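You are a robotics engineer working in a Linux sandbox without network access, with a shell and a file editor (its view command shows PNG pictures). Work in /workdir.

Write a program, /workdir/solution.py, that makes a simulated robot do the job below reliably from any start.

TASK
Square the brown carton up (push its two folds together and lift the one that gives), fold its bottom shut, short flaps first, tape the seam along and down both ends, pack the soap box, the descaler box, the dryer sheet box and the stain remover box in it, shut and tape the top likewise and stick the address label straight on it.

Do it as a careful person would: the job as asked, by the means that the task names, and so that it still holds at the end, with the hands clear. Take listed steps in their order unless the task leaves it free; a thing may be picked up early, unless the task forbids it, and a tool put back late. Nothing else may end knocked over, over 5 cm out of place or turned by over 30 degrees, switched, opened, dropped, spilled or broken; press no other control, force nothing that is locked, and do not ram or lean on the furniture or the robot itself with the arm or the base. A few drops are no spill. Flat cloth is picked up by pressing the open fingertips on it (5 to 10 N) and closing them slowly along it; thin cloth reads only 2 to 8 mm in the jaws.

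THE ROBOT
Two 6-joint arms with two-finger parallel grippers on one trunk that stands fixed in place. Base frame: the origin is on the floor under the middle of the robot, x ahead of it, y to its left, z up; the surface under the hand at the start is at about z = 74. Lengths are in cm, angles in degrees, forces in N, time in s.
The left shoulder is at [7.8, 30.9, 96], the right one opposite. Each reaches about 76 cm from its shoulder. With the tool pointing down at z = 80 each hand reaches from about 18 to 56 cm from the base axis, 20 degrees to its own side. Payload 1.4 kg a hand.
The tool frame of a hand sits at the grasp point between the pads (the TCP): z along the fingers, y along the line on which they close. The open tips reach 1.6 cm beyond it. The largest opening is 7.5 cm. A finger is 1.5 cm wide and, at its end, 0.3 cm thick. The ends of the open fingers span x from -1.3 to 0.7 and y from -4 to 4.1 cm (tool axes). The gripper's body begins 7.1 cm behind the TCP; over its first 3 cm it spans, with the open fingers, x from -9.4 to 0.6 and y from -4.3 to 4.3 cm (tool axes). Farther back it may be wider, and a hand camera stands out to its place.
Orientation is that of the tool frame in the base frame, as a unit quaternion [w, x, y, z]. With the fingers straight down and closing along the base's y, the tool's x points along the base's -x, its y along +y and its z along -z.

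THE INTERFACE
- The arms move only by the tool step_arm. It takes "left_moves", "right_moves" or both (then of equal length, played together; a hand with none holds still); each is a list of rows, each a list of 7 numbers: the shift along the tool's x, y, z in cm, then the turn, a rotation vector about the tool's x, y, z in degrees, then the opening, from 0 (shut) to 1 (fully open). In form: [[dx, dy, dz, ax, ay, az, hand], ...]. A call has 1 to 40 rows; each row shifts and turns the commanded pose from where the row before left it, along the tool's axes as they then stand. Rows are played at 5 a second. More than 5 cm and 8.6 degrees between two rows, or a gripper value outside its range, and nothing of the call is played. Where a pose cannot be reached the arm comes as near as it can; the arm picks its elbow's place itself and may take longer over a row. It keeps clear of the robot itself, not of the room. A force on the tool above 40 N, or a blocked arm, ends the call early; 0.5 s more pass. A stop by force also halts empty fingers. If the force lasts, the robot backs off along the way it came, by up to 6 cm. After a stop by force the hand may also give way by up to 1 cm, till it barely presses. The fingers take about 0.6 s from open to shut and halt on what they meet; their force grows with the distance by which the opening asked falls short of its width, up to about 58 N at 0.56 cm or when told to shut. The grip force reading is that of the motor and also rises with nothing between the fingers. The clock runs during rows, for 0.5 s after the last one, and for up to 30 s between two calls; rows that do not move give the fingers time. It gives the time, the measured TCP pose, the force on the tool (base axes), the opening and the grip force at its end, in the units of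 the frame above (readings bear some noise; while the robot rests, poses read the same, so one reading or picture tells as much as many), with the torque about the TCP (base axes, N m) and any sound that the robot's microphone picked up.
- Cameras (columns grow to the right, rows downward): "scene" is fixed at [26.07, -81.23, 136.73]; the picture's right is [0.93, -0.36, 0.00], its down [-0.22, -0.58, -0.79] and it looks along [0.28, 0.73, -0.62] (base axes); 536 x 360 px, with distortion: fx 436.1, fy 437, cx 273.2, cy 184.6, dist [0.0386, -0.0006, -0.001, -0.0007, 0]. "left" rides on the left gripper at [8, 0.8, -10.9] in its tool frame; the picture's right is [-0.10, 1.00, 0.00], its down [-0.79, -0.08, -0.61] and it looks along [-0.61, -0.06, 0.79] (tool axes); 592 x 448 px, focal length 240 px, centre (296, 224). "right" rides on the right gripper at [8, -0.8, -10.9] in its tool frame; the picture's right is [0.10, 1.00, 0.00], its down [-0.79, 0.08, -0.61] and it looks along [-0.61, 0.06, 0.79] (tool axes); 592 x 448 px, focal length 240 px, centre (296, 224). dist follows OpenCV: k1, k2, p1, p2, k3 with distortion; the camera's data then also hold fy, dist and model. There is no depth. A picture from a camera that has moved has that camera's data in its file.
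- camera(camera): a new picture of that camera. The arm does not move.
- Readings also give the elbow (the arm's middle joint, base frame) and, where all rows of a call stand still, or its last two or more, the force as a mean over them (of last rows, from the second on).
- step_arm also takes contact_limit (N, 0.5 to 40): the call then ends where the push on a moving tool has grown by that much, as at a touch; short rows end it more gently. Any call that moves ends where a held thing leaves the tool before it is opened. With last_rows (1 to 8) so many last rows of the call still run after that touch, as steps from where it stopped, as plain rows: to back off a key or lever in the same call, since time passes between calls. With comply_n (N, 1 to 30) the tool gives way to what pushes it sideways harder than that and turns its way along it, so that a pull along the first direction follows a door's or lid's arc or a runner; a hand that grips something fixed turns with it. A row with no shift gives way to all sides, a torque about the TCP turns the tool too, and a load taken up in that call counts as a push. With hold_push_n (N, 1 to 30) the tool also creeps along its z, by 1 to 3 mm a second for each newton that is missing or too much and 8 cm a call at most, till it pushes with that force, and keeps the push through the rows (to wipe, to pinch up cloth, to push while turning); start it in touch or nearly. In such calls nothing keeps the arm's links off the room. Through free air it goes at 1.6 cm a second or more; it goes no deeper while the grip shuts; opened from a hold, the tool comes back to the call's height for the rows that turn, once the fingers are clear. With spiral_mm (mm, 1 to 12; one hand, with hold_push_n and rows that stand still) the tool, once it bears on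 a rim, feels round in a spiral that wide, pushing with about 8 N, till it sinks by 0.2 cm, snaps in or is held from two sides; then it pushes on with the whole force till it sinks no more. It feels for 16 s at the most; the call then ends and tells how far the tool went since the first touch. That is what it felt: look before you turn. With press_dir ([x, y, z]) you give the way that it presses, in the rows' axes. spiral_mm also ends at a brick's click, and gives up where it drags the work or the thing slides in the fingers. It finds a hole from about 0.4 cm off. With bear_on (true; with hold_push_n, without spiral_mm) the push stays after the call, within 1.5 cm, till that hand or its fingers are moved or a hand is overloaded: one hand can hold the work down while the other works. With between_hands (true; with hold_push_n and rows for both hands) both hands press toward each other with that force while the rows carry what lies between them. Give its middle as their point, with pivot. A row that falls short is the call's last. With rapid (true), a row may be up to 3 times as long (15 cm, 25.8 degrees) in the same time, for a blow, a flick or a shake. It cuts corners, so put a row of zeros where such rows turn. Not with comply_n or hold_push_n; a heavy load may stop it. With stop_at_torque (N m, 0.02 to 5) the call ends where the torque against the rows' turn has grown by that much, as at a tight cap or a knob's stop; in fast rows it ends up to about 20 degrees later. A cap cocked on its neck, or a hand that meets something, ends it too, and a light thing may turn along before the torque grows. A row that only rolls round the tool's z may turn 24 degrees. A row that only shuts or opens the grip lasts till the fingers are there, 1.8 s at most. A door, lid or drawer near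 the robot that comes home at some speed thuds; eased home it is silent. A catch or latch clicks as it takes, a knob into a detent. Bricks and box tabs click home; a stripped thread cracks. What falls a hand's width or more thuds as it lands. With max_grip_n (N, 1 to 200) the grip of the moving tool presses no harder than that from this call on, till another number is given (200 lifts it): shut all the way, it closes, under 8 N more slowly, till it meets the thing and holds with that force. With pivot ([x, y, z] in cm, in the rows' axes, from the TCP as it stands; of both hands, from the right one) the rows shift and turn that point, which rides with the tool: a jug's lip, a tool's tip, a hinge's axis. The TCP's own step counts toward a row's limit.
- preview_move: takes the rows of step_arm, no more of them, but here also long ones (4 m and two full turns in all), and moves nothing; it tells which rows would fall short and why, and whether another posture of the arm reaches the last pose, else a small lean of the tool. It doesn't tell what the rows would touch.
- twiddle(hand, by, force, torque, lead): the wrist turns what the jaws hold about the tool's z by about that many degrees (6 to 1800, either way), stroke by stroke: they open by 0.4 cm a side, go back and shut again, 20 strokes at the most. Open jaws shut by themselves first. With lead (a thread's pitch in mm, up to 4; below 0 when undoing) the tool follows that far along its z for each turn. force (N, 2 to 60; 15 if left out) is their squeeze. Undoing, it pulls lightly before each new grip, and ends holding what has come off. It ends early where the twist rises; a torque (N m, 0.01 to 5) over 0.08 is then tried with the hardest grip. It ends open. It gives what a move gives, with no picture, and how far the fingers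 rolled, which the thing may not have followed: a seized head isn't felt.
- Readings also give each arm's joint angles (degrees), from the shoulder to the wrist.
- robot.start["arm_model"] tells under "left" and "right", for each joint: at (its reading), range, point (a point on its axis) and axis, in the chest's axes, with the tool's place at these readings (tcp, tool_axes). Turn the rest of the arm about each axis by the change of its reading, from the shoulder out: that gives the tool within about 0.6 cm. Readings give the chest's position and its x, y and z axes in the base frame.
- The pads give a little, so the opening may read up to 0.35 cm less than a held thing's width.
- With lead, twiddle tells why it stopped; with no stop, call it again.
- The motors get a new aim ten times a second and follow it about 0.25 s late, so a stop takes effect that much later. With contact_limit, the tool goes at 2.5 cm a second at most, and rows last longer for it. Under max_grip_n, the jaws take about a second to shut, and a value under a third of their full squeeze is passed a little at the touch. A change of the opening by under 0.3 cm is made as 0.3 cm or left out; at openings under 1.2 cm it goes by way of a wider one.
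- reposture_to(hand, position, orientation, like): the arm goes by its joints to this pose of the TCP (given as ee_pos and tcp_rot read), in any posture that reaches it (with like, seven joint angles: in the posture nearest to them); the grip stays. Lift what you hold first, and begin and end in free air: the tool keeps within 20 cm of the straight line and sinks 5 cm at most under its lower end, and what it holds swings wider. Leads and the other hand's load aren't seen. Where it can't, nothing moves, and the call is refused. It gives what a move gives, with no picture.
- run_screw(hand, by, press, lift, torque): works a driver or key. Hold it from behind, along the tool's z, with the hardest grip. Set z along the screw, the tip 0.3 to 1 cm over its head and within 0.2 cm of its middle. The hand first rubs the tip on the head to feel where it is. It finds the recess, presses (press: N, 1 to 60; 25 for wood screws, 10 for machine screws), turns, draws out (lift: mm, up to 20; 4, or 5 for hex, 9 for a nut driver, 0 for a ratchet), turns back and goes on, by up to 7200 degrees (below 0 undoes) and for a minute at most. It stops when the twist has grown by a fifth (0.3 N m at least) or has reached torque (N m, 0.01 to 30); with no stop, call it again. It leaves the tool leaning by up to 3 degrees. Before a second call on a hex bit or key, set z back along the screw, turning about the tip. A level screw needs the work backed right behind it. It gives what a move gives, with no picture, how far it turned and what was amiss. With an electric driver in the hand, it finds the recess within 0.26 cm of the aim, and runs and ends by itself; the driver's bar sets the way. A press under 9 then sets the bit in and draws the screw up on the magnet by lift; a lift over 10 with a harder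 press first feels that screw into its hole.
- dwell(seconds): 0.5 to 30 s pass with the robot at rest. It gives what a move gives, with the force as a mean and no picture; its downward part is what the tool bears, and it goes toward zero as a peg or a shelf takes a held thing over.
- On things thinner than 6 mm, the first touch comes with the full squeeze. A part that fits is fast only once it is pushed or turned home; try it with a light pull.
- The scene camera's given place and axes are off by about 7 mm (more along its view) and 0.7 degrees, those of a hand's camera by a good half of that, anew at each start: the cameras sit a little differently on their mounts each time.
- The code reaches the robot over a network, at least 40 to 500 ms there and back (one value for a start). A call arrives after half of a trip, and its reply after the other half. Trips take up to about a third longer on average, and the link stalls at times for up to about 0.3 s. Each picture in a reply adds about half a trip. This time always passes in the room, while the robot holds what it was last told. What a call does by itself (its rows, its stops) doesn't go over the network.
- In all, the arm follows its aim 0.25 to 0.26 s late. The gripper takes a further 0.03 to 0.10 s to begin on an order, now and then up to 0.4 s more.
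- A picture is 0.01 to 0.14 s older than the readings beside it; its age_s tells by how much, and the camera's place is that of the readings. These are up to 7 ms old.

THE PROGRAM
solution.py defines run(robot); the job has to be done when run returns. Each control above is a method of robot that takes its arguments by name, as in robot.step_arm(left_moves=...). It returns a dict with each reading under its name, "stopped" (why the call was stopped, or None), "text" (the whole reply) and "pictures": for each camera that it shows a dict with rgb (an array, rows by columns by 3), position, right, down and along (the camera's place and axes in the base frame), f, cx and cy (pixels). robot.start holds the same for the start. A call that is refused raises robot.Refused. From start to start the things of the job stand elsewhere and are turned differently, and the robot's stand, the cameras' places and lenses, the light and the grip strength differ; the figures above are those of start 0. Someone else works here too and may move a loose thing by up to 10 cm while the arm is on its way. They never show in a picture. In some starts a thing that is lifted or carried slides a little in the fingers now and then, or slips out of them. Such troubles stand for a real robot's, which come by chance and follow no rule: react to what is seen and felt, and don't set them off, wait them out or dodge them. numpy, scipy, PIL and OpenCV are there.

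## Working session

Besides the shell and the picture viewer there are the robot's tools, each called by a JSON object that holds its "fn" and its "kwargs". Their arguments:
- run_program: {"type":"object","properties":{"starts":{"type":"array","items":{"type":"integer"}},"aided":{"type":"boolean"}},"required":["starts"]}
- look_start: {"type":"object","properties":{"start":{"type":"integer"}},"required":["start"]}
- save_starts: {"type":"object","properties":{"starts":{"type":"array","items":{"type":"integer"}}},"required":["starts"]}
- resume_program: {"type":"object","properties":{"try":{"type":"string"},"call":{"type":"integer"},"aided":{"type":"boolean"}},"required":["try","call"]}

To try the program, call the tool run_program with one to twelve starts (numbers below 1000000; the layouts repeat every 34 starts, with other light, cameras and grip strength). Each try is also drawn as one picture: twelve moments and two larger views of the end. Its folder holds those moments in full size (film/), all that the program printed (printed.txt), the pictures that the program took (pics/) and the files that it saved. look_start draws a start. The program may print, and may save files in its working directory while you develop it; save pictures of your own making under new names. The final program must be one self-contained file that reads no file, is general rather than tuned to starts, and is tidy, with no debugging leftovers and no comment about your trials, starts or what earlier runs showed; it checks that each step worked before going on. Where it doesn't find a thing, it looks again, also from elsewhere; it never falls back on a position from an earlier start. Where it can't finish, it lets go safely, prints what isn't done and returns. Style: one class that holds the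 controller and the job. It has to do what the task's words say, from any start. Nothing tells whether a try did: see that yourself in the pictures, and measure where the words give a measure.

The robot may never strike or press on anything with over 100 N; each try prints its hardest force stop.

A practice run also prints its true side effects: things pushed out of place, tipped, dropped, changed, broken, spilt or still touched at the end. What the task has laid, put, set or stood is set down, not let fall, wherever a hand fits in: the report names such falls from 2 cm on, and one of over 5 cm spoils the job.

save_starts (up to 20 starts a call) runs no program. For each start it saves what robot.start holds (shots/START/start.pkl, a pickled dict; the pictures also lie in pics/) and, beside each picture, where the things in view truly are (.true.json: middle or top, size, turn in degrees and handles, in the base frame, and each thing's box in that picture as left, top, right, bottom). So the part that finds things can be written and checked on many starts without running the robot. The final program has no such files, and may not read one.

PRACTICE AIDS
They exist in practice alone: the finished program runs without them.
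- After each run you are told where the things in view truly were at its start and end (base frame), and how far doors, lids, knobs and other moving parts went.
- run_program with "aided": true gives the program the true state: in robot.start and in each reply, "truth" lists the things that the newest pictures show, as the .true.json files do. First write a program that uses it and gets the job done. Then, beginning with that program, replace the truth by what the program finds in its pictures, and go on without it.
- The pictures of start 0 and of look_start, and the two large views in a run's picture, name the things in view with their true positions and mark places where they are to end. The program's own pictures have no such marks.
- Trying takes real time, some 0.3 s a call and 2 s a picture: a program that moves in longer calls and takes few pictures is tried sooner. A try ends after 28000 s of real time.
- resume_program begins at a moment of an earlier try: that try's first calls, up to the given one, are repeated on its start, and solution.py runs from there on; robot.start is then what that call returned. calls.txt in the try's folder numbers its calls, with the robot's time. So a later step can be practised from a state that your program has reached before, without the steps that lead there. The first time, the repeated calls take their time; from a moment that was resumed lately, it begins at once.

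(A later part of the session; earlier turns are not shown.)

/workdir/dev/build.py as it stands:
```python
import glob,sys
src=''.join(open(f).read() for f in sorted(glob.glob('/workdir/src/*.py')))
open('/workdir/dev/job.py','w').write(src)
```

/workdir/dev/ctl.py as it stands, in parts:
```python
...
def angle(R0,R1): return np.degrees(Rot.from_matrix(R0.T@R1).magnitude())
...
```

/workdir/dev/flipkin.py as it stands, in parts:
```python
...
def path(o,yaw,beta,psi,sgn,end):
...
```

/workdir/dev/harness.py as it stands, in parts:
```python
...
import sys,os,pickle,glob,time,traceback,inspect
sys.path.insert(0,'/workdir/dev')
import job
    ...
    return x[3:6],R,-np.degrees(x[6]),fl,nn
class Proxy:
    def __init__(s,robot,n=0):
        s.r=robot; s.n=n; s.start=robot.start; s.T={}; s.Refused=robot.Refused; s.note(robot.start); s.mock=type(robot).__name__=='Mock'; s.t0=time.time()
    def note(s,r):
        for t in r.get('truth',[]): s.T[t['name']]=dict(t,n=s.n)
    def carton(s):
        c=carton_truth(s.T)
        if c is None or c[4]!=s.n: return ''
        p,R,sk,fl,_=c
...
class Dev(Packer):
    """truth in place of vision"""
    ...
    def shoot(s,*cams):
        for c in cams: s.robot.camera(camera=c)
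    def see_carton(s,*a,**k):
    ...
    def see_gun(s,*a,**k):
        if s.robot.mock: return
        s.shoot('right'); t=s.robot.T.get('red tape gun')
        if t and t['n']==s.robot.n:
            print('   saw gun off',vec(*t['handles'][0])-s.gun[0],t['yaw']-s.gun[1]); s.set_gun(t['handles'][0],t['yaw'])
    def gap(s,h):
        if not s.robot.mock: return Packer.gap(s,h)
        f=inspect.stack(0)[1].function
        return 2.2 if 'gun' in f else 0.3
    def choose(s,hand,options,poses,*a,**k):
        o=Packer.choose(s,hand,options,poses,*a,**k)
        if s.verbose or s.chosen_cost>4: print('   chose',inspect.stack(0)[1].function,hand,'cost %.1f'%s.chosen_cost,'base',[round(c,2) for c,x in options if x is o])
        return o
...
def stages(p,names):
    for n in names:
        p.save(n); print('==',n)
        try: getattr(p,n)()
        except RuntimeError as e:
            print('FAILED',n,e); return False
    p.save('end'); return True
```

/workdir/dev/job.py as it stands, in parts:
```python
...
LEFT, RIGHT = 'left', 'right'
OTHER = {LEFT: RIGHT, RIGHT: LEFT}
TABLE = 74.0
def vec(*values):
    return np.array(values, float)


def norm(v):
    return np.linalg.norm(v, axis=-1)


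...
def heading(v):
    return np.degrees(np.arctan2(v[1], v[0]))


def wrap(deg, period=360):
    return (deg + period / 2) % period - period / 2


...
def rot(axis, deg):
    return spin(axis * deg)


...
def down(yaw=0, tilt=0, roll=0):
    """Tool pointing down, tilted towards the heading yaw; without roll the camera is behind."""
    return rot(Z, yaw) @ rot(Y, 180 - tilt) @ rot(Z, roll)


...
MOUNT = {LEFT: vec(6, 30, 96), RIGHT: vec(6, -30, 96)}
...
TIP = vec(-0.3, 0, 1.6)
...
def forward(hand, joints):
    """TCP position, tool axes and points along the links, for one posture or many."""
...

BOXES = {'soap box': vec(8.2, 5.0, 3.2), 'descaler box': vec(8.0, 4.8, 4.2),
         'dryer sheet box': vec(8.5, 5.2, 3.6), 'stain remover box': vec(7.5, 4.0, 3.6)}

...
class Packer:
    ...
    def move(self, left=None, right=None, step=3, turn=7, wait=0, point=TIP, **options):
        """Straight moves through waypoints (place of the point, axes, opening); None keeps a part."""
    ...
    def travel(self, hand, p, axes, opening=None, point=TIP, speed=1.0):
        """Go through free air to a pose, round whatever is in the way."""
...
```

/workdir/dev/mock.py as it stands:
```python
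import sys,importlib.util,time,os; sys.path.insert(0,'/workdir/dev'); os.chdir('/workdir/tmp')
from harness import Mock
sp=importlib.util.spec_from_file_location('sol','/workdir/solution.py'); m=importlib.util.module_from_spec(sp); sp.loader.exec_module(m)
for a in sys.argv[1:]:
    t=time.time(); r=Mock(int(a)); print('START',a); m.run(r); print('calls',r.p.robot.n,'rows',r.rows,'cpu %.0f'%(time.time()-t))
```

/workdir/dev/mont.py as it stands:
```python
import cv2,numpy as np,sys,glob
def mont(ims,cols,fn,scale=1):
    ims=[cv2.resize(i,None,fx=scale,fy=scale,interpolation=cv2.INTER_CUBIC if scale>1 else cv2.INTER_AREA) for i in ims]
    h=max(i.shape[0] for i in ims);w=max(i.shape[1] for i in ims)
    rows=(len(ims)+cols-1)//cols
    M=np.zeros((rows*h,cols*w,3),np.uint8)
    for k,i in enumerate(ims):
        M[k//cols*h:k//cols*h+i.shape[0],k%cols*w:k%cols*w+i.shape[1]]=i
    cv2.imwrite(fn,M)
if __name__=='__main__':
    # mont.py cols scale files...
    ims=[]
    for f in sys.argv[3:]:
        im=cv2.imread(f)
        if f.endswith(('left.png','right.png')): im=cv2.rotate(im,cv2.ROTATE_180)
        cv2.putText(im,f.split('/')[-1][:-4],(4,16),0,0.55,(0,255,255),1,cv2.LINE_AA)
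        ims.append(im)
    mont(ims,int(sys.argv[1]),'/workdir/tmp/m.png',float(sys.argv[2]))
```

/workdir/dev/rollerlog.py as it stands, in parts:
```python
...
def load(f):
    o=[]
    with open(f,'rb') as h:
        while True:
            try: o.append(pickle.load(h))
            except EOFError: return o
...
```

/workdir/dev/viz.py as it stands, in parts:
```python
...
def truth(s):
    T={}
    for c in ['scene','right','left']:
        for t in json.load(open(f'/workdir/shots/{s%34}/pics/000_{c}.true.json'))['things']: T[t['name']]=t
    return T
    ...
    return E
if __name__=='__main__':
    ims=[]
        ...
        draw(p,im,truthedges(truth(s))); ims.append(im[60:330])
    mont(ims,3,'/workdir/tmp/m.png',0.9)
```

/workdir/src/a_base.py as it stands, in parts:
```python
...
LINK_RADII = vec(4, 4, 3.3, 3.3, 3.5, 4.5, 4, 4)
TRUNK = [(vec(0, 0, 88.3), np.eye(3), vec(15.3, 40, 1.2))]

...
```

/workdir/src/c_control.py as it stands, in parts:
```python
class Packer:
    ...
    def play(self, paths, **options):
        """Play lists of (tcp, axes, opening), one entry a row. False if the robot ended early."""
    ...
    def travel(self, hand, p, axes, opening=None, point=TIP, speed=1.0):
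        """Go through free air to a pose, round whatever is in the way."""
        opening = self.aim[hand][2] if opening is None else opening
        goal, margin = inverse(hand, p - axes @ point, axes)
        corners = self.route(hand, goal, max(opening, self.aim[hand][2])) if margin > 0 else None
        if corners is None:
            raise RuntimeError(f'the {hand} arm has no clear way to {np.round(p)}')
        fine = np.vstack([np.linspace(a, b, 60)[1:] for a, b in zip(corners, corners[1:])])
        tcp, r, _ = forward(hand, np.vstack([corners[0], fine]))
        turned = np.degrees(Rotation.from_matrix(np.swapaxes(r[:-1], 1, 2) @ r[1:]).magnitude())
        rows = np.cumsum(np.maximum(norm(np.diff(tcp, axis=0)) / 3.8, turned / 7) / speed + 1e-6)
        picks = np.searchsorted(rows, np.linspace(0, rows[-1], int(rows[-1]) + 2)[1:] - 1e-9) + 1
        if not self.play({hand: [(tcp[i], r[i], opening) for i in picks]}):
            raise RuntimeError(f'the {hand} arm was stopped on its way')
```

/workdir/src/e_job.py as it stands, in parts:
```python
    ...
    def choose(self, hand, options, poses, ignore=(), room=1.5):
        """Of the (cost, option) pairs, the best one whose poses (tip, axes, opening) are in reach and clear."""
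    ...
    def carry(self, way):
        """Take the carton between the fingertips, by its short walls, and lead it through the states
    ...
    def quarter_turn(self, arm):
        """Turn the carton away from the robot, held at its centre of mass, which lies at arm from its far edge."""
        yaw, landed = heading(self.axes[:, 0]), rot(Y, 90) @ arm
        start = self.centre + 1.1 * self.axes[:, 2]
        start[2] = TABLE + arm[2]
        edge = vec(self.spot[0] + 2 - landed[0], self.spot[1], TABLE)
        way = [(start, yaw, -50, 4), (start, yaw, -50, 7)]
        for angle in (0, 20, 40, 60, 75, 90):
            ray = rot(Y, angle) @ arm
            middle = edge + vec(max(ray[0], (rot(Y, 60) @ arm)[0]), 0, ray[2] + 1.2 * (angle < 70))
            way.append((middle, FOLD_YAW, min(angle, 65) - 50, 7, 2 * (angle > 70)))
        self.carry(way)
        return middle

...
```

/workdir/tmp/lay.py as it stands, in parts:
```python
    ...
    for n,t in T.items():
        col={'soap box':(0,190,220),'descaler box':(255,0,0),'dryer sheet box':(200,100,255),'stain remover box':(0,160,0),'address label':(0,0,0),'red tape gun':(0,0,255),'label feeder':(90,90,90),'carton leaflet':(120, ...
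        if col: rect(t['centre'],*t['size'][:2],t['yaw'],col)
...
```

```bash
cd /workdir
sed -i 's/min(angle, 65) - 50, 7/min(1.2 * angle, 72) - 54, 7/; s/way = \[(start, yaw, -50, 4), (start, yaw, -50, 7)\]/way = [(start, yaw, -54, 4), (start, yaw, -54, 7)]/' src/e_job.py
cat > dev/layouts.py <<'E'
import sys; sys.path.insert(0,'/workdir/dev')
from harness import *
from viz import truth
def layout(n):
    T=truth(n); o={}
    for k,t in T.items(): t['n']=0
    w=T.get('brown carton right wall'); b=T.get('brown carton back wall'); l=T.get('brown carton left wall')
    u=vec(*l['centre'])-vec(*w['centre']); yaw=heading(u); c=vec(*b['centre'])+rot(Z,yaw)@X*7.5
    o['carton']=(c,yaw)
    for k in list(BOXES)+['address label','red tape gun','carton leaflet']:
        if k in T: o[k]=(vec(*T[k]['centre']),T[k]['yaw'],T[k].get('size'))
    o['others']=[(k,vec(*t['centre']),t.get('yaw',0),t.get('size')) for k,t in T.items() if 'carton' not in k and k not in o and 'centre' in t]
    return o
if __name__=='__main__':
    S=2.6; W,H=int(130*S),int(85*S); im=np.full((H*6,W*6,3),255,np.uint8)
    col={'soap box':(0,200,230),'descaler box':(200,80,0),'dryer sheet box':(180,100,255),'stain remover box':(0,140,0),'address label':(60,60,60),'red tape gun':(0,0,220),'carton leaflet':(180,180,180)}
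    for n in range(34):
        o=layout(n); t=im[n//6*H:(n//6+1)*H,n%6*W:(n%6+1)*W]
        def px(p): return (int((55-p[1])*S),int((92-p[0])*S))
        def rect(c,yaw,sx,sy,color):
            cv2.fillPoly(t,[np.array([px(c+rot(Z,yaw)@vec(a*sx/2,b*sy/2,0)) for a,b in((1,1),(1,-1),(-1,-1),(-1,1))])],color)
        rect(*o['carton'],36,24.8,(90,140,190))
        for k,c in col.items():
            if k in o: rect(o[k][0],o[k][1],*o[k][2][:2],c)
        for k,c,y,s in o['others']:
            if s: rect(c,y,*s[:2],(220,200,200))
        for h in OTHER: cv2.circle(t,px(MOUNT[h]),int(51*S),(200,200,200),1)
        cv2.line(t,px((40,55)),px((40,-75)),(230,230,230),1); cv2.line(t,px((0,0)),px((92,0)),(230,230,230),1)
        cv2.putText(t,str(n),(3,14),0,.5,(0,0,0),1); cv2.rectangle(t,(0,0),(W-1,H-1),(0,0,0),1)
    cv2.imwrite('/workdir/tmp/m.png',im)
E
python dev/layouts.py
```

```text
Traceback (most recent call last):
  File "/workdir/dev/layouts.py", line 18, in <module>
    o=layout(n); t=im[n//6*H:(n//6+1)*H,n%6*W:(n%6+1)*W]
  File "/workdir/dev/layouts.py", line 8, in layout
    u=vec(*l['centre'])-vec(*w['centre']); yaw=heading(u); c=vec(*b['centre'])+rot(Z,yaw)@X*7.5
                             ~^^^^^^^^^^
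TypeError: 'NoneType' object is not subscriptable
```

View /workdir/tmp/m.png

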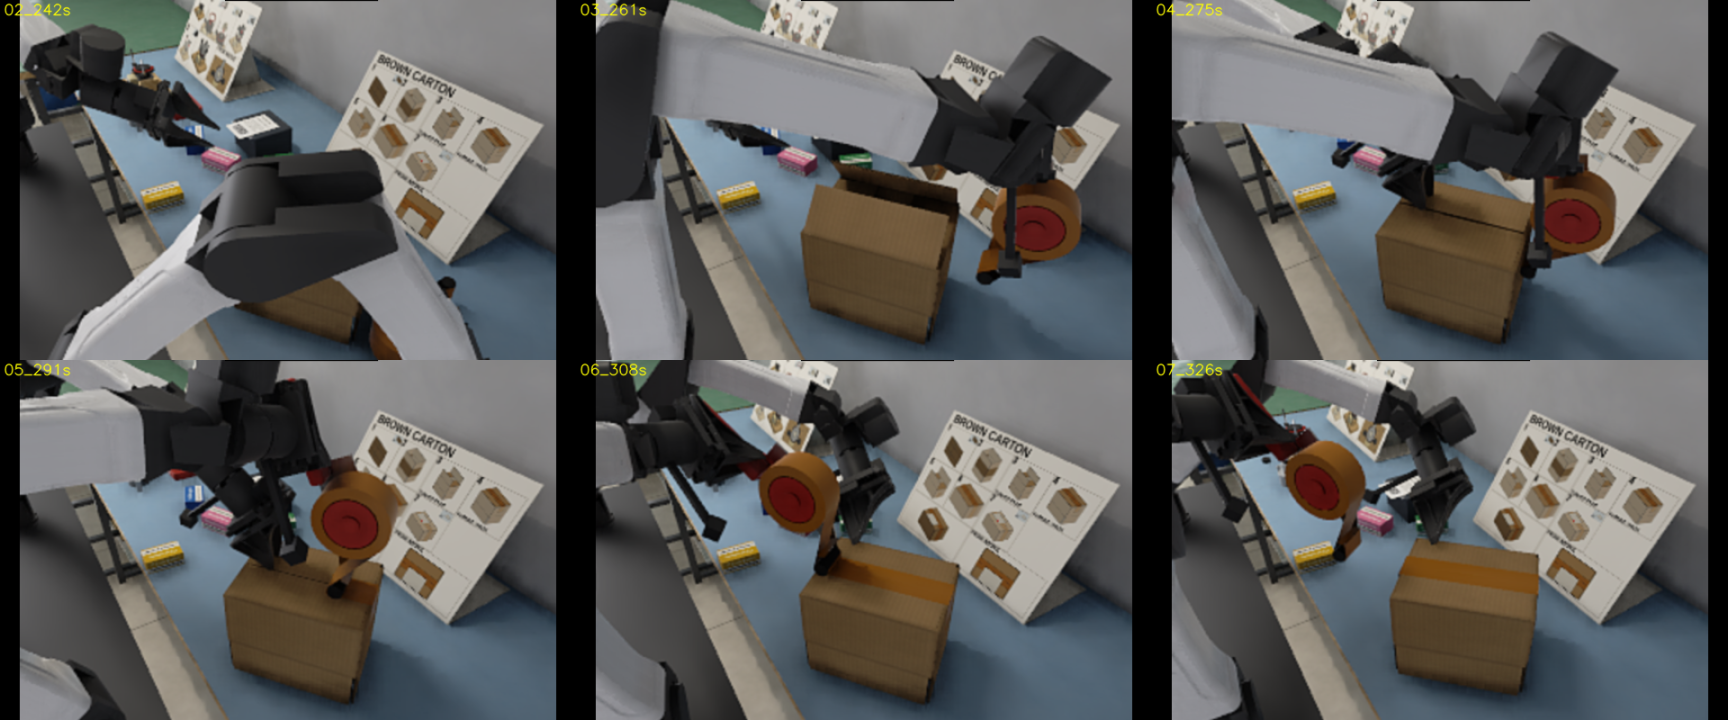

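```bash
cd /workdir; python - <<'E'
s=open('dev/layouts.py').read()
old=s[s.index("    w=T.get("):s.index("    o['carton']")]
new='''    o['carton']=flat_truth(T)
'''
s=s.replace(old,new).replace("    o['carton']=(c,yaw)\n","")
open('dev/layouts.py','w').write(s)
s=open('dev/harness.py').read()
s=s.replace("class Proxy:",'''def flat_truth(T):
    """centre and heading of u (to the left) of the flat carton"""
    M={'':(0,7.5),'back wall':(0,-7.5),'left wall':(0,10.5),'right wall':(0,-10.5)}
    for e,k in(('bottom',-1),('top',1)):
        M.update({f'front {e} flap':(8.9*k,7.5),f'back {e} flap':(8.9*k,-7.5),f'left {e} flap':(8.5*k,10.5),f'right {e} flap':(8.5*k,-10.5)})
    a,b=[],[]
    for k,m in M.items():
        t=T.get(('brown carton '+k).strip())
        if t: a.append(complex(*m)); b.append(complex(*t['centre'][:2]))
    a,b=np.array(a),np.array(b); r=((b-b.mean())*np.conj(a-a.mean())).sum(); r/=abs(r); c=b.mean()-r*a.mean()
    return vec(c.real,c.imag,TABLE+0.5),np.degrees(np.angle(r))+90
class Proxy:''')
open('dev/harness.py','w').write(s)
E
python dev/layouts.py
```

```text
(no output)
```

View /workdir/tmp/m.png

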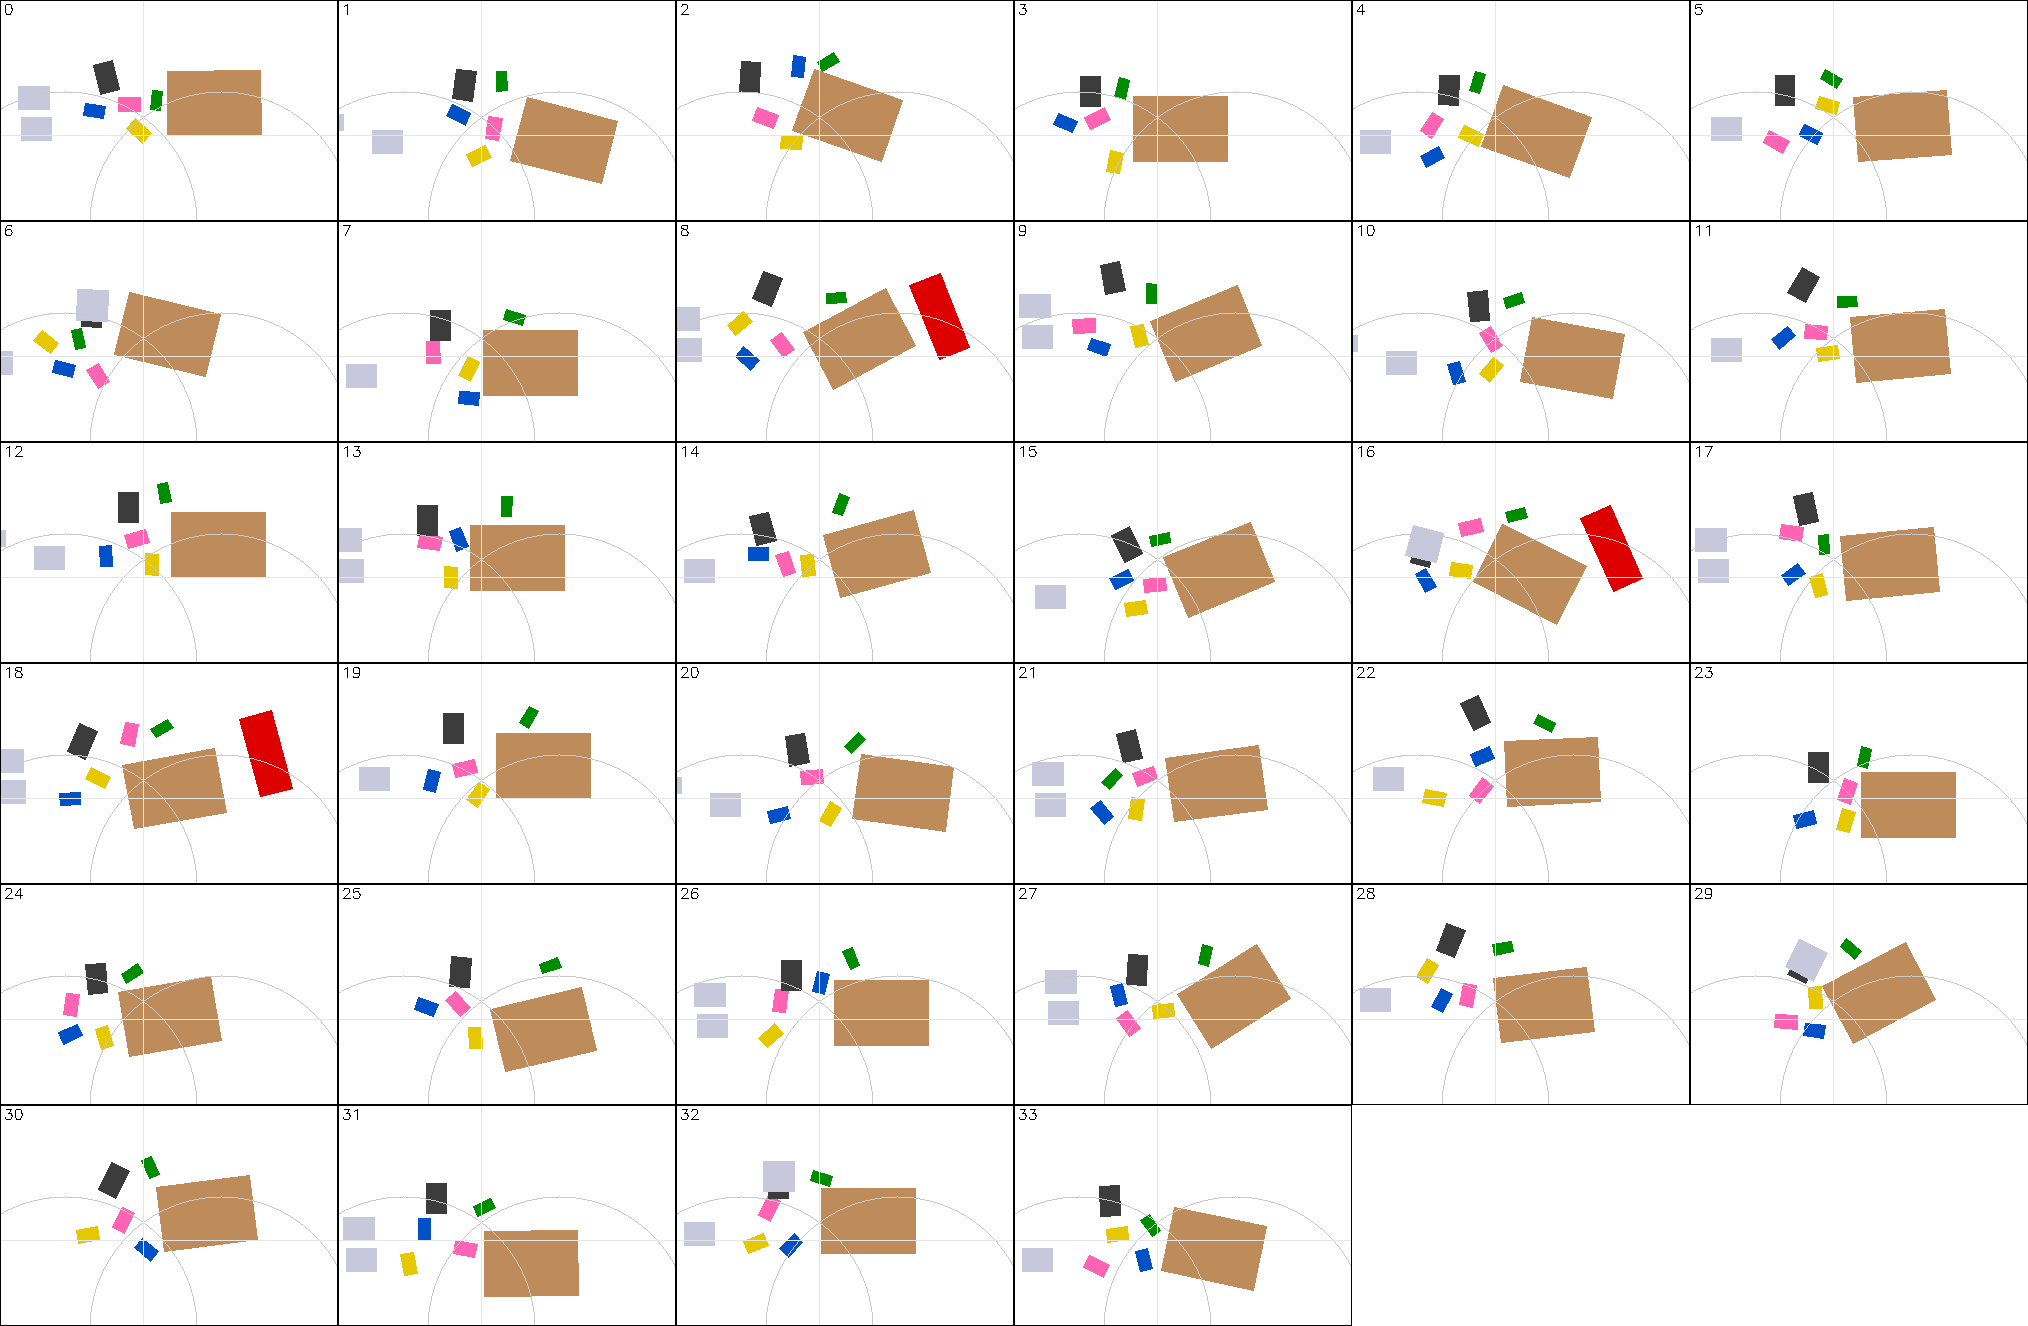

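```bash
cd /workdir; cat >> src/e_job.py <<'E'

    # ------------------------------------------------------------------ the boxes

    def set_box(self, name, place, yaw):
        self.obstacles[name] = (vec(*place[:2], TABLE + BOXES[name][2] / 2), rot(Z, yaw), BOXES[name] / 2)

    def box_grips(self, packing):
        """Ways to take a box: (cost, (tip's place along the box, tilt, its heading, misalignment, lean across))."""
        if packing:
            return [(0, (-2.3, -23, turn, 0, 0)) for turn in (0, 180)]
        return [(0.03 * abs(tilt - 10) + 0.3 * abs(along) + 0.004 * skew**2 + 0.008 * lean**2, (along, tilt, turn, skew, lean))
                for along in (0.5, -1.5, 2) for tilt in (10, 25, 40, 53) for turn in (0, 180)
                for skew in (0, 15, -15, 30, -30) for lean in (0, 12, -12, 24, -24)]

    def box_poses(self, name, centre, frame, grip):
        """Tip poses above and at a box, and the box's pose in the hand once the jaws have aligned it."""
        along, tilt, turn, skew, lean = grip
        _, width, height = BOXES[name]
        held = frame @ rot(Z, turn + skew) @ rot(X, lean)
        axes = held @ down(0, tilt)
        rise = max(1.6, height - 2, 0.6 + 0.03 * tilt) + 0.02 * abs(lean)
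        tip = centre + frame @ rot(Z, turn) @ X * along + Z * (rise - height / 2)
        opening = min(1, (width + 2.2 + 0.06 * (abs(skew) + abs(lean))) / 7.5)
        back = Z * 7 if tilt < 30 else Z * 5 - 4 * axes[:, 2]
        return [(tip + back, axes, opening), (tip, axes, opening)], (axes.T @ (centre - tip) * vec(1, 0, 1), axes.T @ held)

    def plan_grasp(self, hand, name, packing=False, pose=None):
        centre, frame = pose or self.obstacles[name][:2]
        return self.choose(hand, self.box_grips(packing), lambda grip: self.box_poses(name, centre, frame, grip)[0][::-1],
                           ignore=(name, 'arm'), room=0.6)

    def take_box(self, hand, name, packing=False):
        """Grasp and lift a box. Returns its pose in the hand, or None if that did not work."""
        for look in range(3):
            grip = self.plan_grasp(hand, name, packing)
            if grip is None:
                return None
            planned = self.obstacles[name][0]
            above, _ = self.box_poses(name, *self.obstacles[name][:2], grip)[0]
            self.travel(hand, above[0] + 3 * Z, *above[1:])
            self.see_box(hand, name)
            if norm(self.obstacles[name][0] - planned) < 2:
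                break
        grip = self.plan_grasp(hand, name, packing) or grip
        (above, at), (offset, turn) = self.box_poses(name, *self.obstacles[name][:2], grip)
        self.move(**{hand: [above, at]}, step=1.5, wait=1)
        self.grip(hand, 0, max_grip_n=BOX_GRIP)
        self.move(**{hand: (at[0] + 8 * Z, None)}, step=2)
        if abs(self.gap(hand) - BOXES[name][1]) > 0.7:
            self.move(**{hand: (at[0], None)}, step=2)
            self.move(**{hand: [at, at, at, above]}, step=2)
            return None
        del self.obstacles[name]
        self.load[hand] = np.array([[*(TIP + offset + turn[:, 0] * side * 2), 3.2] for side in (-1, 1)])
        return offset, turn

    def drop_pose(self, held, centre, frame, opening=0):
        axes = frame @ held[1].T
        return centre - axes @ held[0], axes, opening

    def let_go(self, hand, name, spare):
        self.load[hand] = np.zeros((0, 4))
        self.move(**{hand: (None, None, (BOXES[name][1] + spare) / 7.5)}, wait=3)

    def move_box(self, hand, name, places):
        """Take a box to the best of the (cost, (x, y, yaw)) places that is free."""
        held = self.take_box(hand, name)
        if held is None:
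            return False
        height, opening = TABLE + BOXES[name][2] / 2 + 0.3, min(1, (BOXES[name][1] + 2) / 7.5)

        def poses(place):
            return [self.drop_pose(held, vec(*place[:2], height + rise), rot(Z, place[2]), opening) for rise in (0, 7)]

        place = self.choose(hand, [(cost, (x, y, yaw + turn)) for cost, (x, y, yaw) in places for turn in (0, 180)],
                            poses, ignore=('table', 'arm'), room=1)
        if place is None:
            raise RuntimeError(f'there is no free place for the {name}')
        at, above = poses(place)
        self.travel(hand, *above[:2])
        self.move(**{hand: at[:2]}, step=1.5, wait=1)
        self.let_go(hand, name, 2)
        self.set_box(name, place, place[2])
        self.move(**{hand: (above[0] + 2 * Z, None)}, step=2)
        return True

    def handover_places(self, name):
        """Places beside the carton from which the right hand can take a box for packing."""
        places = []
        for x in np.arange(self.table_edge + 6, 47, 3):
            for y in np.arange(-4, 9, 3):
                for yaw in (-30, -45, -15):
                    pose = (vec(x, y, TABLE + BOXES[name][2] / 2), rot(Z, yaw))
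                    if self.plan_grasp(RIGHT, name, True, pose):
                        places.append((self.chosen_cost + 0.05 * abs(y), (x, y, yaw)))
        return places

    def put_in(self, name, held, end, side):
        """Lower a box into one quarter of the carton, the hand leaning towards the carton's middle."""
        _, width, height = BOXES[name]
        along = self.axes @ rot(Z, 90 + 90 * end)

        def pose(u, v, rise, lean):
            frame = along @ rot(X, -lean * side * end)
            edge = self.centre + self.axes @ vec(u * end, v * side, 0)
            edge[2] = TABLE + FLOOR + rise
            return self.drop_pose(held, edge + frame @ vec(0, -side * end * width / 2, height / 2), frame)[:2]

        way = [pose(3.2, -width / 2, 19, 0), pose(3.2, -width / 2, 8, 0), pose(5.1, 1.2, 5, 20), pose(5.1, 1.4, 0.4, 20)]
        self.travel(RIGHT, *way[0])
        self.move(right=way[1:], step=1.2, turn=5, wait=1)
        self.let_go(RIGHT, name, 0.9)
        self.move(right=way[-2::-1], step=1.5, turn=5)

    def pack(self):
        slots = [(1, -1), (-1, -1), (1, 1), (-1, 1)]
        for attempt in range(16):
            waiting = [name for name in BOXES if name in self.obstacles]
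            if not waiting:
                return
            ready = [name for name in waiting if self.plan_grasp(RIGHT, name, True) and self.chosen_cost < 3]
            if ready:
                self.park(LEFT)
                held = self.take_box(RIGHT, ready[0], packing=True)
                if held:
                    self.put_in(ready[0], held, *slots.pop(0))
                continue
            name = min(waiting, key=lambda n: norm(self.obstacles[n][0][:2] - (self.table_edge + 12, 0)))
            self.park(RIGHT)
            self.move_box(LEFT, name, self.handover_places(name))
        raise RuntimeError('not all boxes could be packed')

    def park(self, hand):
        p, axes = PARKED[hand]
        if norm(self.tip(hand) - p) > 3:
            self.travel(hand, p, axes, 1)
E
cat >> src/b_things.py <<'E'


PARKED = {LEFT: (vec(32, 30, 99), down(0, 15)), RIGHT: (vec(22, -55, 99), down(-55, 15))}
BOX_GRIP, FLOOR = 15, 0.8
E
python - <<'E'
s=open('/workdir/dev/harness.py').read()
s=s.replace("    def gap(s,h):","""    def see_box(s,hand,name):
        if s.robot.mock: return
        s.shoot(hand); t=s.robot.T.get(name)
        if t['n']<s.robot.n: print('   stale box',t['n'])
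        else:
            print('   saw',name,'off',vec(*t['centre'])-s.obstacles[name][0],'%.0f'%wrap(t['yaw']-heading(s.obstacles[name][1][:,0]),180)); s.set_box(name,t['centre'],t['yaw'])
    def survey(s):
        T=s.robot.T
        for n in BOXES: s.set_box(n,T[n]['centre'],T[n]['yaw'])
        t=T['address label']; s.label=(vec(*t['centre']),t['yaw']+90)
        f=rot(Z,t['yaw']+90); s.obstacles['feeder']=(vec(*t['centre'][:2],TABLE+3.75)+f@X*2.9,f,vec(6,5.9,3.75))
    def gap(s,h):""")
s=s.replace("        return 2.2 if 'gun' in f else 0.3","        return 2.2 if 'gun' in f else BOXES[inspect.stack(0)[1].frame.f_locals['name']][1] if 'box' in f else 0.3")
s=s.replace("if s.verbose or s.chosen_cost>4:","if inspect.stack(0)[2].function not in('handover_places','<listcomp>','pack') and (s.verbose or s.chosen_cost>4):")
open('/workdir/dev/harness.py','w').write(s)
E
python - <<'E'
import sys; sys.path.insert(0,'/workdir/dev')
from viz import truth
for n in (6,16,29,32):
    T=truth(n)
    for k,t in T.items():
        if 'label' in k or 'feed' in k: print(n,k,{a:b for a,b in t.items() if a not in('box','name')})
E
cat > solution.py <<'E'
import sys; sys.path.insert(0,'/workdir/dev')
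from harness import *
def run(robot):
    p=Dev(robot,'/workdir/runs/062_start3/end.pkl'); p.pictures=False
    p.survey(); p.table_edge=25
    p.see_carton()
    stages(p,['pack'])
    p.travel(RIGHT,p.at(0,4,8),down(0,10),1); p.shoot('right')
E
python dev/build.py; python dev/mock.py 3
```

```text
6 address label {'centre': [56.9, 19.6, 81.5], 'size': [7.6, 11.4, 0.0], 'yaw': -92.0, 'tilt': 0, 'foot_top_z': [81.4, 81.6]}
6 label feeder {'centre': [59.5, 19.5, 77.7], 'size': [12.0, 11.8, 7.5], 'yaw': -92.0, 'tilt': 0, 'foot_top_z': [74.0, 81.5]}
16 address label {'centre': [50.2, 27.6, 81.5], 'size': [7.6, 11.4, 0.0], 'yaw': -104.0, 'tilt': 0, 'foot_top_z': [81.4, 81.6]}
16 label feeder {'centre': [52.7, 27.0, 77.7], 'size': [12.0, 11.8, 7.5], 'yaw': -104.0, 'tilt': 0, 'foot_top_z': [74.0, 81.5]}
29 address label {'centre': [60.4, 11.4, 81.5], 'size': [7.6, 11.4, 0.0], 'yaw': -118.0, 'tilt': 0, 'foot_top_z': [81.4, 81.6]}
29 label feeder {'centre': [62.7, 10.2, 77.7], 'size': [12.0, 11.8, 7.5], 'yaw': -118.0, 'tilt': 0, 'foot_top_z': [74.0, 81.5]}
32 address label {'centre': [61.9, 15.5, 81.5], 'size': [7.6, 11.4, 0.0], 'yaw': -90.0, 'tilt': 0, 'foot_top_z': [81.4, 81.6]}
32 label feeder {'centre': [64.5, 15.5, 77.7], 'size': [12.0, 11.8, 7.5], 'yaw': -90.0, 'tilt': 0, 'foot_top_z': [74.0, 81.5]}
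START 3
== pack
   chose plan_grasp right cost 0.3 base [0]Traceback (most recent call last):
  File "/workdir/dev/mock.py", line 5, in <module>
    t=time.time(); r=Mock(int(a)); print('START',a); m.run(r); print('calls',r.p.robot.n,'rows',r.rows,'cpu %.0f'%(time.time()-t))
                                                     ~~~~~^^^
  File "/workdir/solution.py", line 7, in run
    stages(p,['pack'])
    ~~~~~~^^^^^^^^^^^^
  File "/workdir/dev/harness.py", line 160, in stages
    try: getattr(p,n)()
         ~~~~~~~~~~~~^^
  File "/workdir/dev/job.py", line 887, in pack
    held = self.take_box(RIGHT, ready[0], packing=True)
  File "/workdir/dev/job.py", line 803, in take_box
    self.travel(hand, above[0] + 3 * Z, *above[1:])
    ~~~~~~~~~~~^^^^^^^^^^^^^^^^^^^^^^^^^^^^^^^^^^^^
  File "/workdir/dev/job.py", line 292, in travel
    if not self.play({hand: [(tcp[i], r[i], opening) for i in picks]}):
           ~~~~~~~~~^^^^^^^^^^^^^^^^^^^^^^^^^^^^^^^^^^^^^^^^^^^^^^^^^^
  File "/workdir/dev/job.py", line 188, in play
    self.reading = self.robot.step_arm(**rows, **options)
                   ~~~~~~~~~~~~~~~~~~~^^^^^^^^^^^^^^^^^^^
  File "/workdir/dev/harness.py", line 64, in step_arm
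    try: return s.step2(kw)
                ~~~~~~~^^^^
  File "/workdir/dev/harness.py", line 78, in step2
    r=s.r.step_arm(**kw); s.n+=1; s.note(r); old=p.reading; p.reading=r
  File "/workdir/dev/harness.py", line 99, in step_arm
    assert norm(row[:3])<=5 and norm(row[3:6])<=8.6,row
           ^^^^^^^^^^^^^^^^^^^^^^^^^^^^^^^^^^^^^^^^
AssertionError: [-1.4296875066460601, 0.19890874001284303, -1.1826896555792348, 2.4645312208484054, -4.3291638399445596, -7.974208036343659, 0.9600000000000001]
```

```bash
cd /workdir; python - <<'E'
s=open('src/c_control.py').read()
old=s[s.index("        fine = np.vstack("):s.index("            raise RuntimeError(f'the {hand} arm was stopped")]
new='''        fine = np.vstack([corners[0]] + [np.linspace(a, b, 40)[1:] for a, b in zip(corners, corners[1:])])
        tcp, r, _ = forward(hand, fine)
        turned = np.degrees(Rotation.from_matrix(np.swapaxes(r[:-1], 1, 2) @ r[1:]).magnitude())
        rows = np.r_[0, np.cumsum(np.maximum(norm(np.diff(tcp, axis=0)) / 4.2, turned / 7.8) / speed + 1e-6)]
        picks = np.linspace(0, rows[-1], int(rows[-1]) + 2)[1:]
        tcp, r, _ = forward(hand, np.column_stack([np.interp(picks, rows, joint) for joint in fine.T]))
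        if not self.play({hand: [(*pose, opening) for pose in zip(tcp, r)]}):
'''
open('src/c_control.py','w').write(s.replace(old,new))
s=open('dev/harness.py').read()
open('dev/harness.py','w').write(s.replace("+f@X*2.9,f,vec(6,5.9,3.75)","+f@X*2.6,f,vec(5.9,6,3.75)"))
E
python dev/build.py; python dev/mock.py 3
```

```text
START 3
== pack
   chose plan_grasp right cost 0.3 base [0]
   chose plan_grasp right cost 0.3 base [0]
   chose plan_grasp left cost 0.4 base [0.45]
   chose plan_grasp left cost 0.4 base [0.45]
   chose plan_grasp right cost 0.0 base [0]
   chose plan_grasp right cost 0.0 base [0]
#222 travel:293/put_in:874/pack:890 R[ 43.  -25.2  95.4] e0.0 F1 g0.30 !!right margin 3 [ 22.9  32.9  71.6  85.3  21.  -64.4]
#225 put_in:877/pack:890 R[ 43.  -25.2  95.4] e0.0 F1 g0.30 !!right margin 3 [ 22.9  32.9  71.6  85.3  21.  -64.4]
   chose plan_grasp left cost 2.2 base [2.2]
   chose plan_grasp left cost 2.2 base [2.2]
   chose plan_grasp right cost 0.0 base [0]
   chose plan_grasp right cost 0.0 base [0]
   chose plan_grasp left cost 0.1 base [0.15]
   chose plan_grasp left cost 0.1 base [0.15]
   chose plan_grasp right cost 0.0 base [0]
   chose plan_grasp right cost 0.0 base [0]
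#258 travel:293/put_in:874/pack:890 R[ 43.  -25.2  96. ] e0.0 F1 g0.30 !!right margin 1 [ 22.9  32.9  70.2  86.6  21.  -64.4]
#261 put_in:877/pack:890 R[ 43.  -25.2  96. ] e0.0 F1 g0.30 !!right margin 1 [ 22.9  32.9  70.2  86.6  21.  -64.4]
calls 263 rows 717 cpu 8
```

```bash
cd /workdir; sed -i 's/way = \[pose(3.2, -width \/ 2, 19, 0), pose/way = [pose(3.2, -width \/ 2, 18.5, -14 * side), pose/' src/e_job.py; python dev/build.py; python dev/mock.py 3 | grep -v chose
```

```text
START 3
== pack
calls 263 rows 733 cpu 10
```

{"fn": "resume_program", "kwargs": {"try": "062_start3", "call": 197, "aided": true}}

```text
start 3: the program ran to its end; ended at 443 s after 5 calls; force stops 0; side effects: none; picture: runs/063_start3/film.png
truly, at the start (base frame, cm): brown carton middle [42.4, -1.5, 74.2], turned -90.0 degrees; soap box middle [29.6, 16.2, 75.6], turned 169.0 degrees; brown carton inside top [37.9, -1.5, 81.8], turned -90.0 degrees; descaler box middle [44.7, 35.2, 76.1], turned 68.0 degrees; dryer sheet box middle [46.5, 22.9, 75.8], turned 116.0 degrees; stain remover box middle [57.9, 13.4, 75.8], turned -13.0 degrees; address label middle [56.9, 25.5, 81.5], turned -90.0 degrees; brown carton back bottom flap middle [33.5, -16.5, 75.1], turned to 0.0 degrees (shut 90.0, open 0.0); brown carton front bottom flap middle [33.5, -1.5, 74.2], turned to 0.0 degrees (shut 90.0, open 0.0); brown carton left bottom flap middle [33.9, 1.5, 74.8], turned to 0.0 degrees (shut 90.0, open 0.0); brown carton right bottom flap middle [33.9, -19.5, 74.4], turned to -0.0 degrees (shut 90.0, open 0.0); brown carton back wall middle [42.4, -16.5, 75.1], turned to 178.0 degrees (shut 90.0, open 0.0); brown carton left wall middle [42.4, 1.5, 74.8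], turned to 2.0 degrees (shut 90.0, open 0.0); brown carton right wall middle [42.4, -19.5, 74.4], turned to 2.0 degrees (shut 90.0, open 0.0); brown carton back top flap middle [51.3, -16.5, 75.1], turned to 0.0 degrees (shut 90.0, open 0.0); brown carton front top flap middle [51.3, -1.5, 74.2], turned to 0.0 degrees (shut 90.0, open 0.0)
truly, at the end (base frame, cm): brown carton middle [50.7, -19.8, 79.2], turned -91.0 degrees; soap box middle [29.4, 17.0, 75.6], turned 176.0 degrees; brown carton inside top [43.1, -19.7, 74.8], turned -91.0 degrees; descaler box middle [44.7, 35.2, 76.1], turned 68.0 degrees; dryer sheet box middle [46.5, 22.9, 75.8], turned 116.0 degrees; stain remover box middle [58.2, 14.2, 75.8], turned -23.0 degrees; address label middle [56.9, 25.5, 81.5], turned -90.0 degrees; brown carton back top flap middle [35.5, -19.6, 88.1], turned to 1.3 degrees (shut 90.0, open 0.0); brown carton right top flap middle [42.9, -30.4, 87.7], turned to -0.0 degrees (shut 90.0, open 0.0); brown carton left top flap middle [43.2, -9.1, 87.7], turned to 1.3 degrees (shut 90.0, open 0.0); brown carton front top flap middle [50.7, -19.8, 88.1], turned to 0.6 degrees (shut 90.0, open 0.0); brown carton back wall middle [35.4, -19.6, 79.2], turned to 90.1 degrees (shut 90.0, open 0.0); brown carton right wall middle [42.9, -30.4, 79.2], turned to 89.9 degrees (shut 90.0, open 0.0); brown carton left wall middle [43.2, -9.0, 79.2], turned to 89.9 degrees (shut 90.0, open 0.0); brown carton back bottom flap middle [39.2, -19.6, 74.2], turned to 90.2 degrees (shut 90.0, open 0.0); brown carton right bottom flap middle [42.9, -26.5, 74.6], turned to 89.9 degrees (shut 90.0, open 0.0)
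truly, parts that move: brown carton back bottom flap turns from 90 (shut) to 0 (open) degrees: 0 at the start, 0 to 90.3 on the way, 90.2 at the end; brown carton front bottom flap turns from 90 (shut) to 0 (open) degrees: 0 at the start, 0 to 90.2 on the way, 90.2 at the end; brown carton left bottom flap turns from 90 (shut) to 0 (open) degrees: 0 at the start, 0 to 90 on the way, 89.9 at the end; brown carton right bottom flap turns from 90 (shut) to 0 (open) degrees: -0 at the start, -0 to 89.9 on the way, 89.9 at the end; brown carton back wall turns from 90 (shut) to 0 (open) degrees: 178 at the start, 90.1 to 178 on the way, 90.1 at the end; brown carton left wall turns from 90 (shut) to 0 (open) degrees: 2 at the start, 2 to 89.9 on the way, 89.9 at the end; brown carton right wall turns from 90 (shut) to 0 (open) degrees: 2 at the start, 2 to 89.9 on the way, 89.9 at the end; brown carton back top flap turns from 90 (shut) to 0 (open) degrees: 0 at the start, 0 to 1.4 on the way, 1.3 at the end
   saw carton off [0. 0. 0.] yaw 0.0 skew -0.1->-0.1
CKPT pack call 197
== pack
#198 travel:293/park:900/pack:887 L[32.1 29.9 99.2] e0.2 F3 g7.48 C[ 43.  -19.7  79.2] y89 uz0 w90 sk0  
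   chose plan_grasp right cost 0.3 base [0]
#199 travel:293/take_box:804/pack:888 R[51.8  1.3 92.1] e0.3 F6 g7.20 C[ 43.  -19.7  79.2] y89 uz0 w90 sk0  
#200 travel:293/take_box:804/pack:888 R[39.6 12.9 88. ] e9.2 F5 g7.20 C[ 43.  -19.7  79.2] y89 uz-0 w90 sk0  {'right hand out of reach, approached as far as the arm can': 'row 6 (row 6: the arm would meet the other arm; short by 0.4 cm and 1.0 degrees)'}
FAILED pack the right arm was stopped on its way
#201 travel:293 R[ 39.2 -19.8  91.9] e0.3 F1 g7.50 C[ 43.  -19.7  79.2] y89 uz0 w90 sk0
```

```bash
cd /workdir; python - <<'E'
s=open('src/a_base.py').read()
s=s.replace("TRUNK = [(vec(0, 0, 88.3), np.eye(3), vec(15.3, 40, 1.2))]","TRUNK = [(vec(0, 0, 88.3), np.eye(3), vec(15.3, 40, 1.2))] + [(p - 3 * Z, np.eye(3), vec(5, 5, 4.5)) for p in MOUNT.values()]")
open('src/a_base.py','w').write(s)
s=open('src/b_things.py').read()
s=s.replace("LEFT: (vec(32, 30, 99), down(0, 15))","LEFT: (vec(25, 48, 98), down(35, 10))")
open('src/b_things.py','w').write(s)
s=open('src/e_job.py').read()
s=s.replace("ready = [name for name in waiting if self.plan_grasp(RIGHT, name, True) and self.chosen_cost < 3]","ready = [name for name in waiting if self.obstacles[name][0][1] < 11\n                     and self.plan_grasp(RIGHT, name, True) and self.chosen_cost < 3]")
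open('src/e_job.py','w').write(s)
E
python dev/build.py; python dev/mock.py 3 | grep -v chose
```

```text
START 3
== pack
calls 272 rows 792 cpu 15
```

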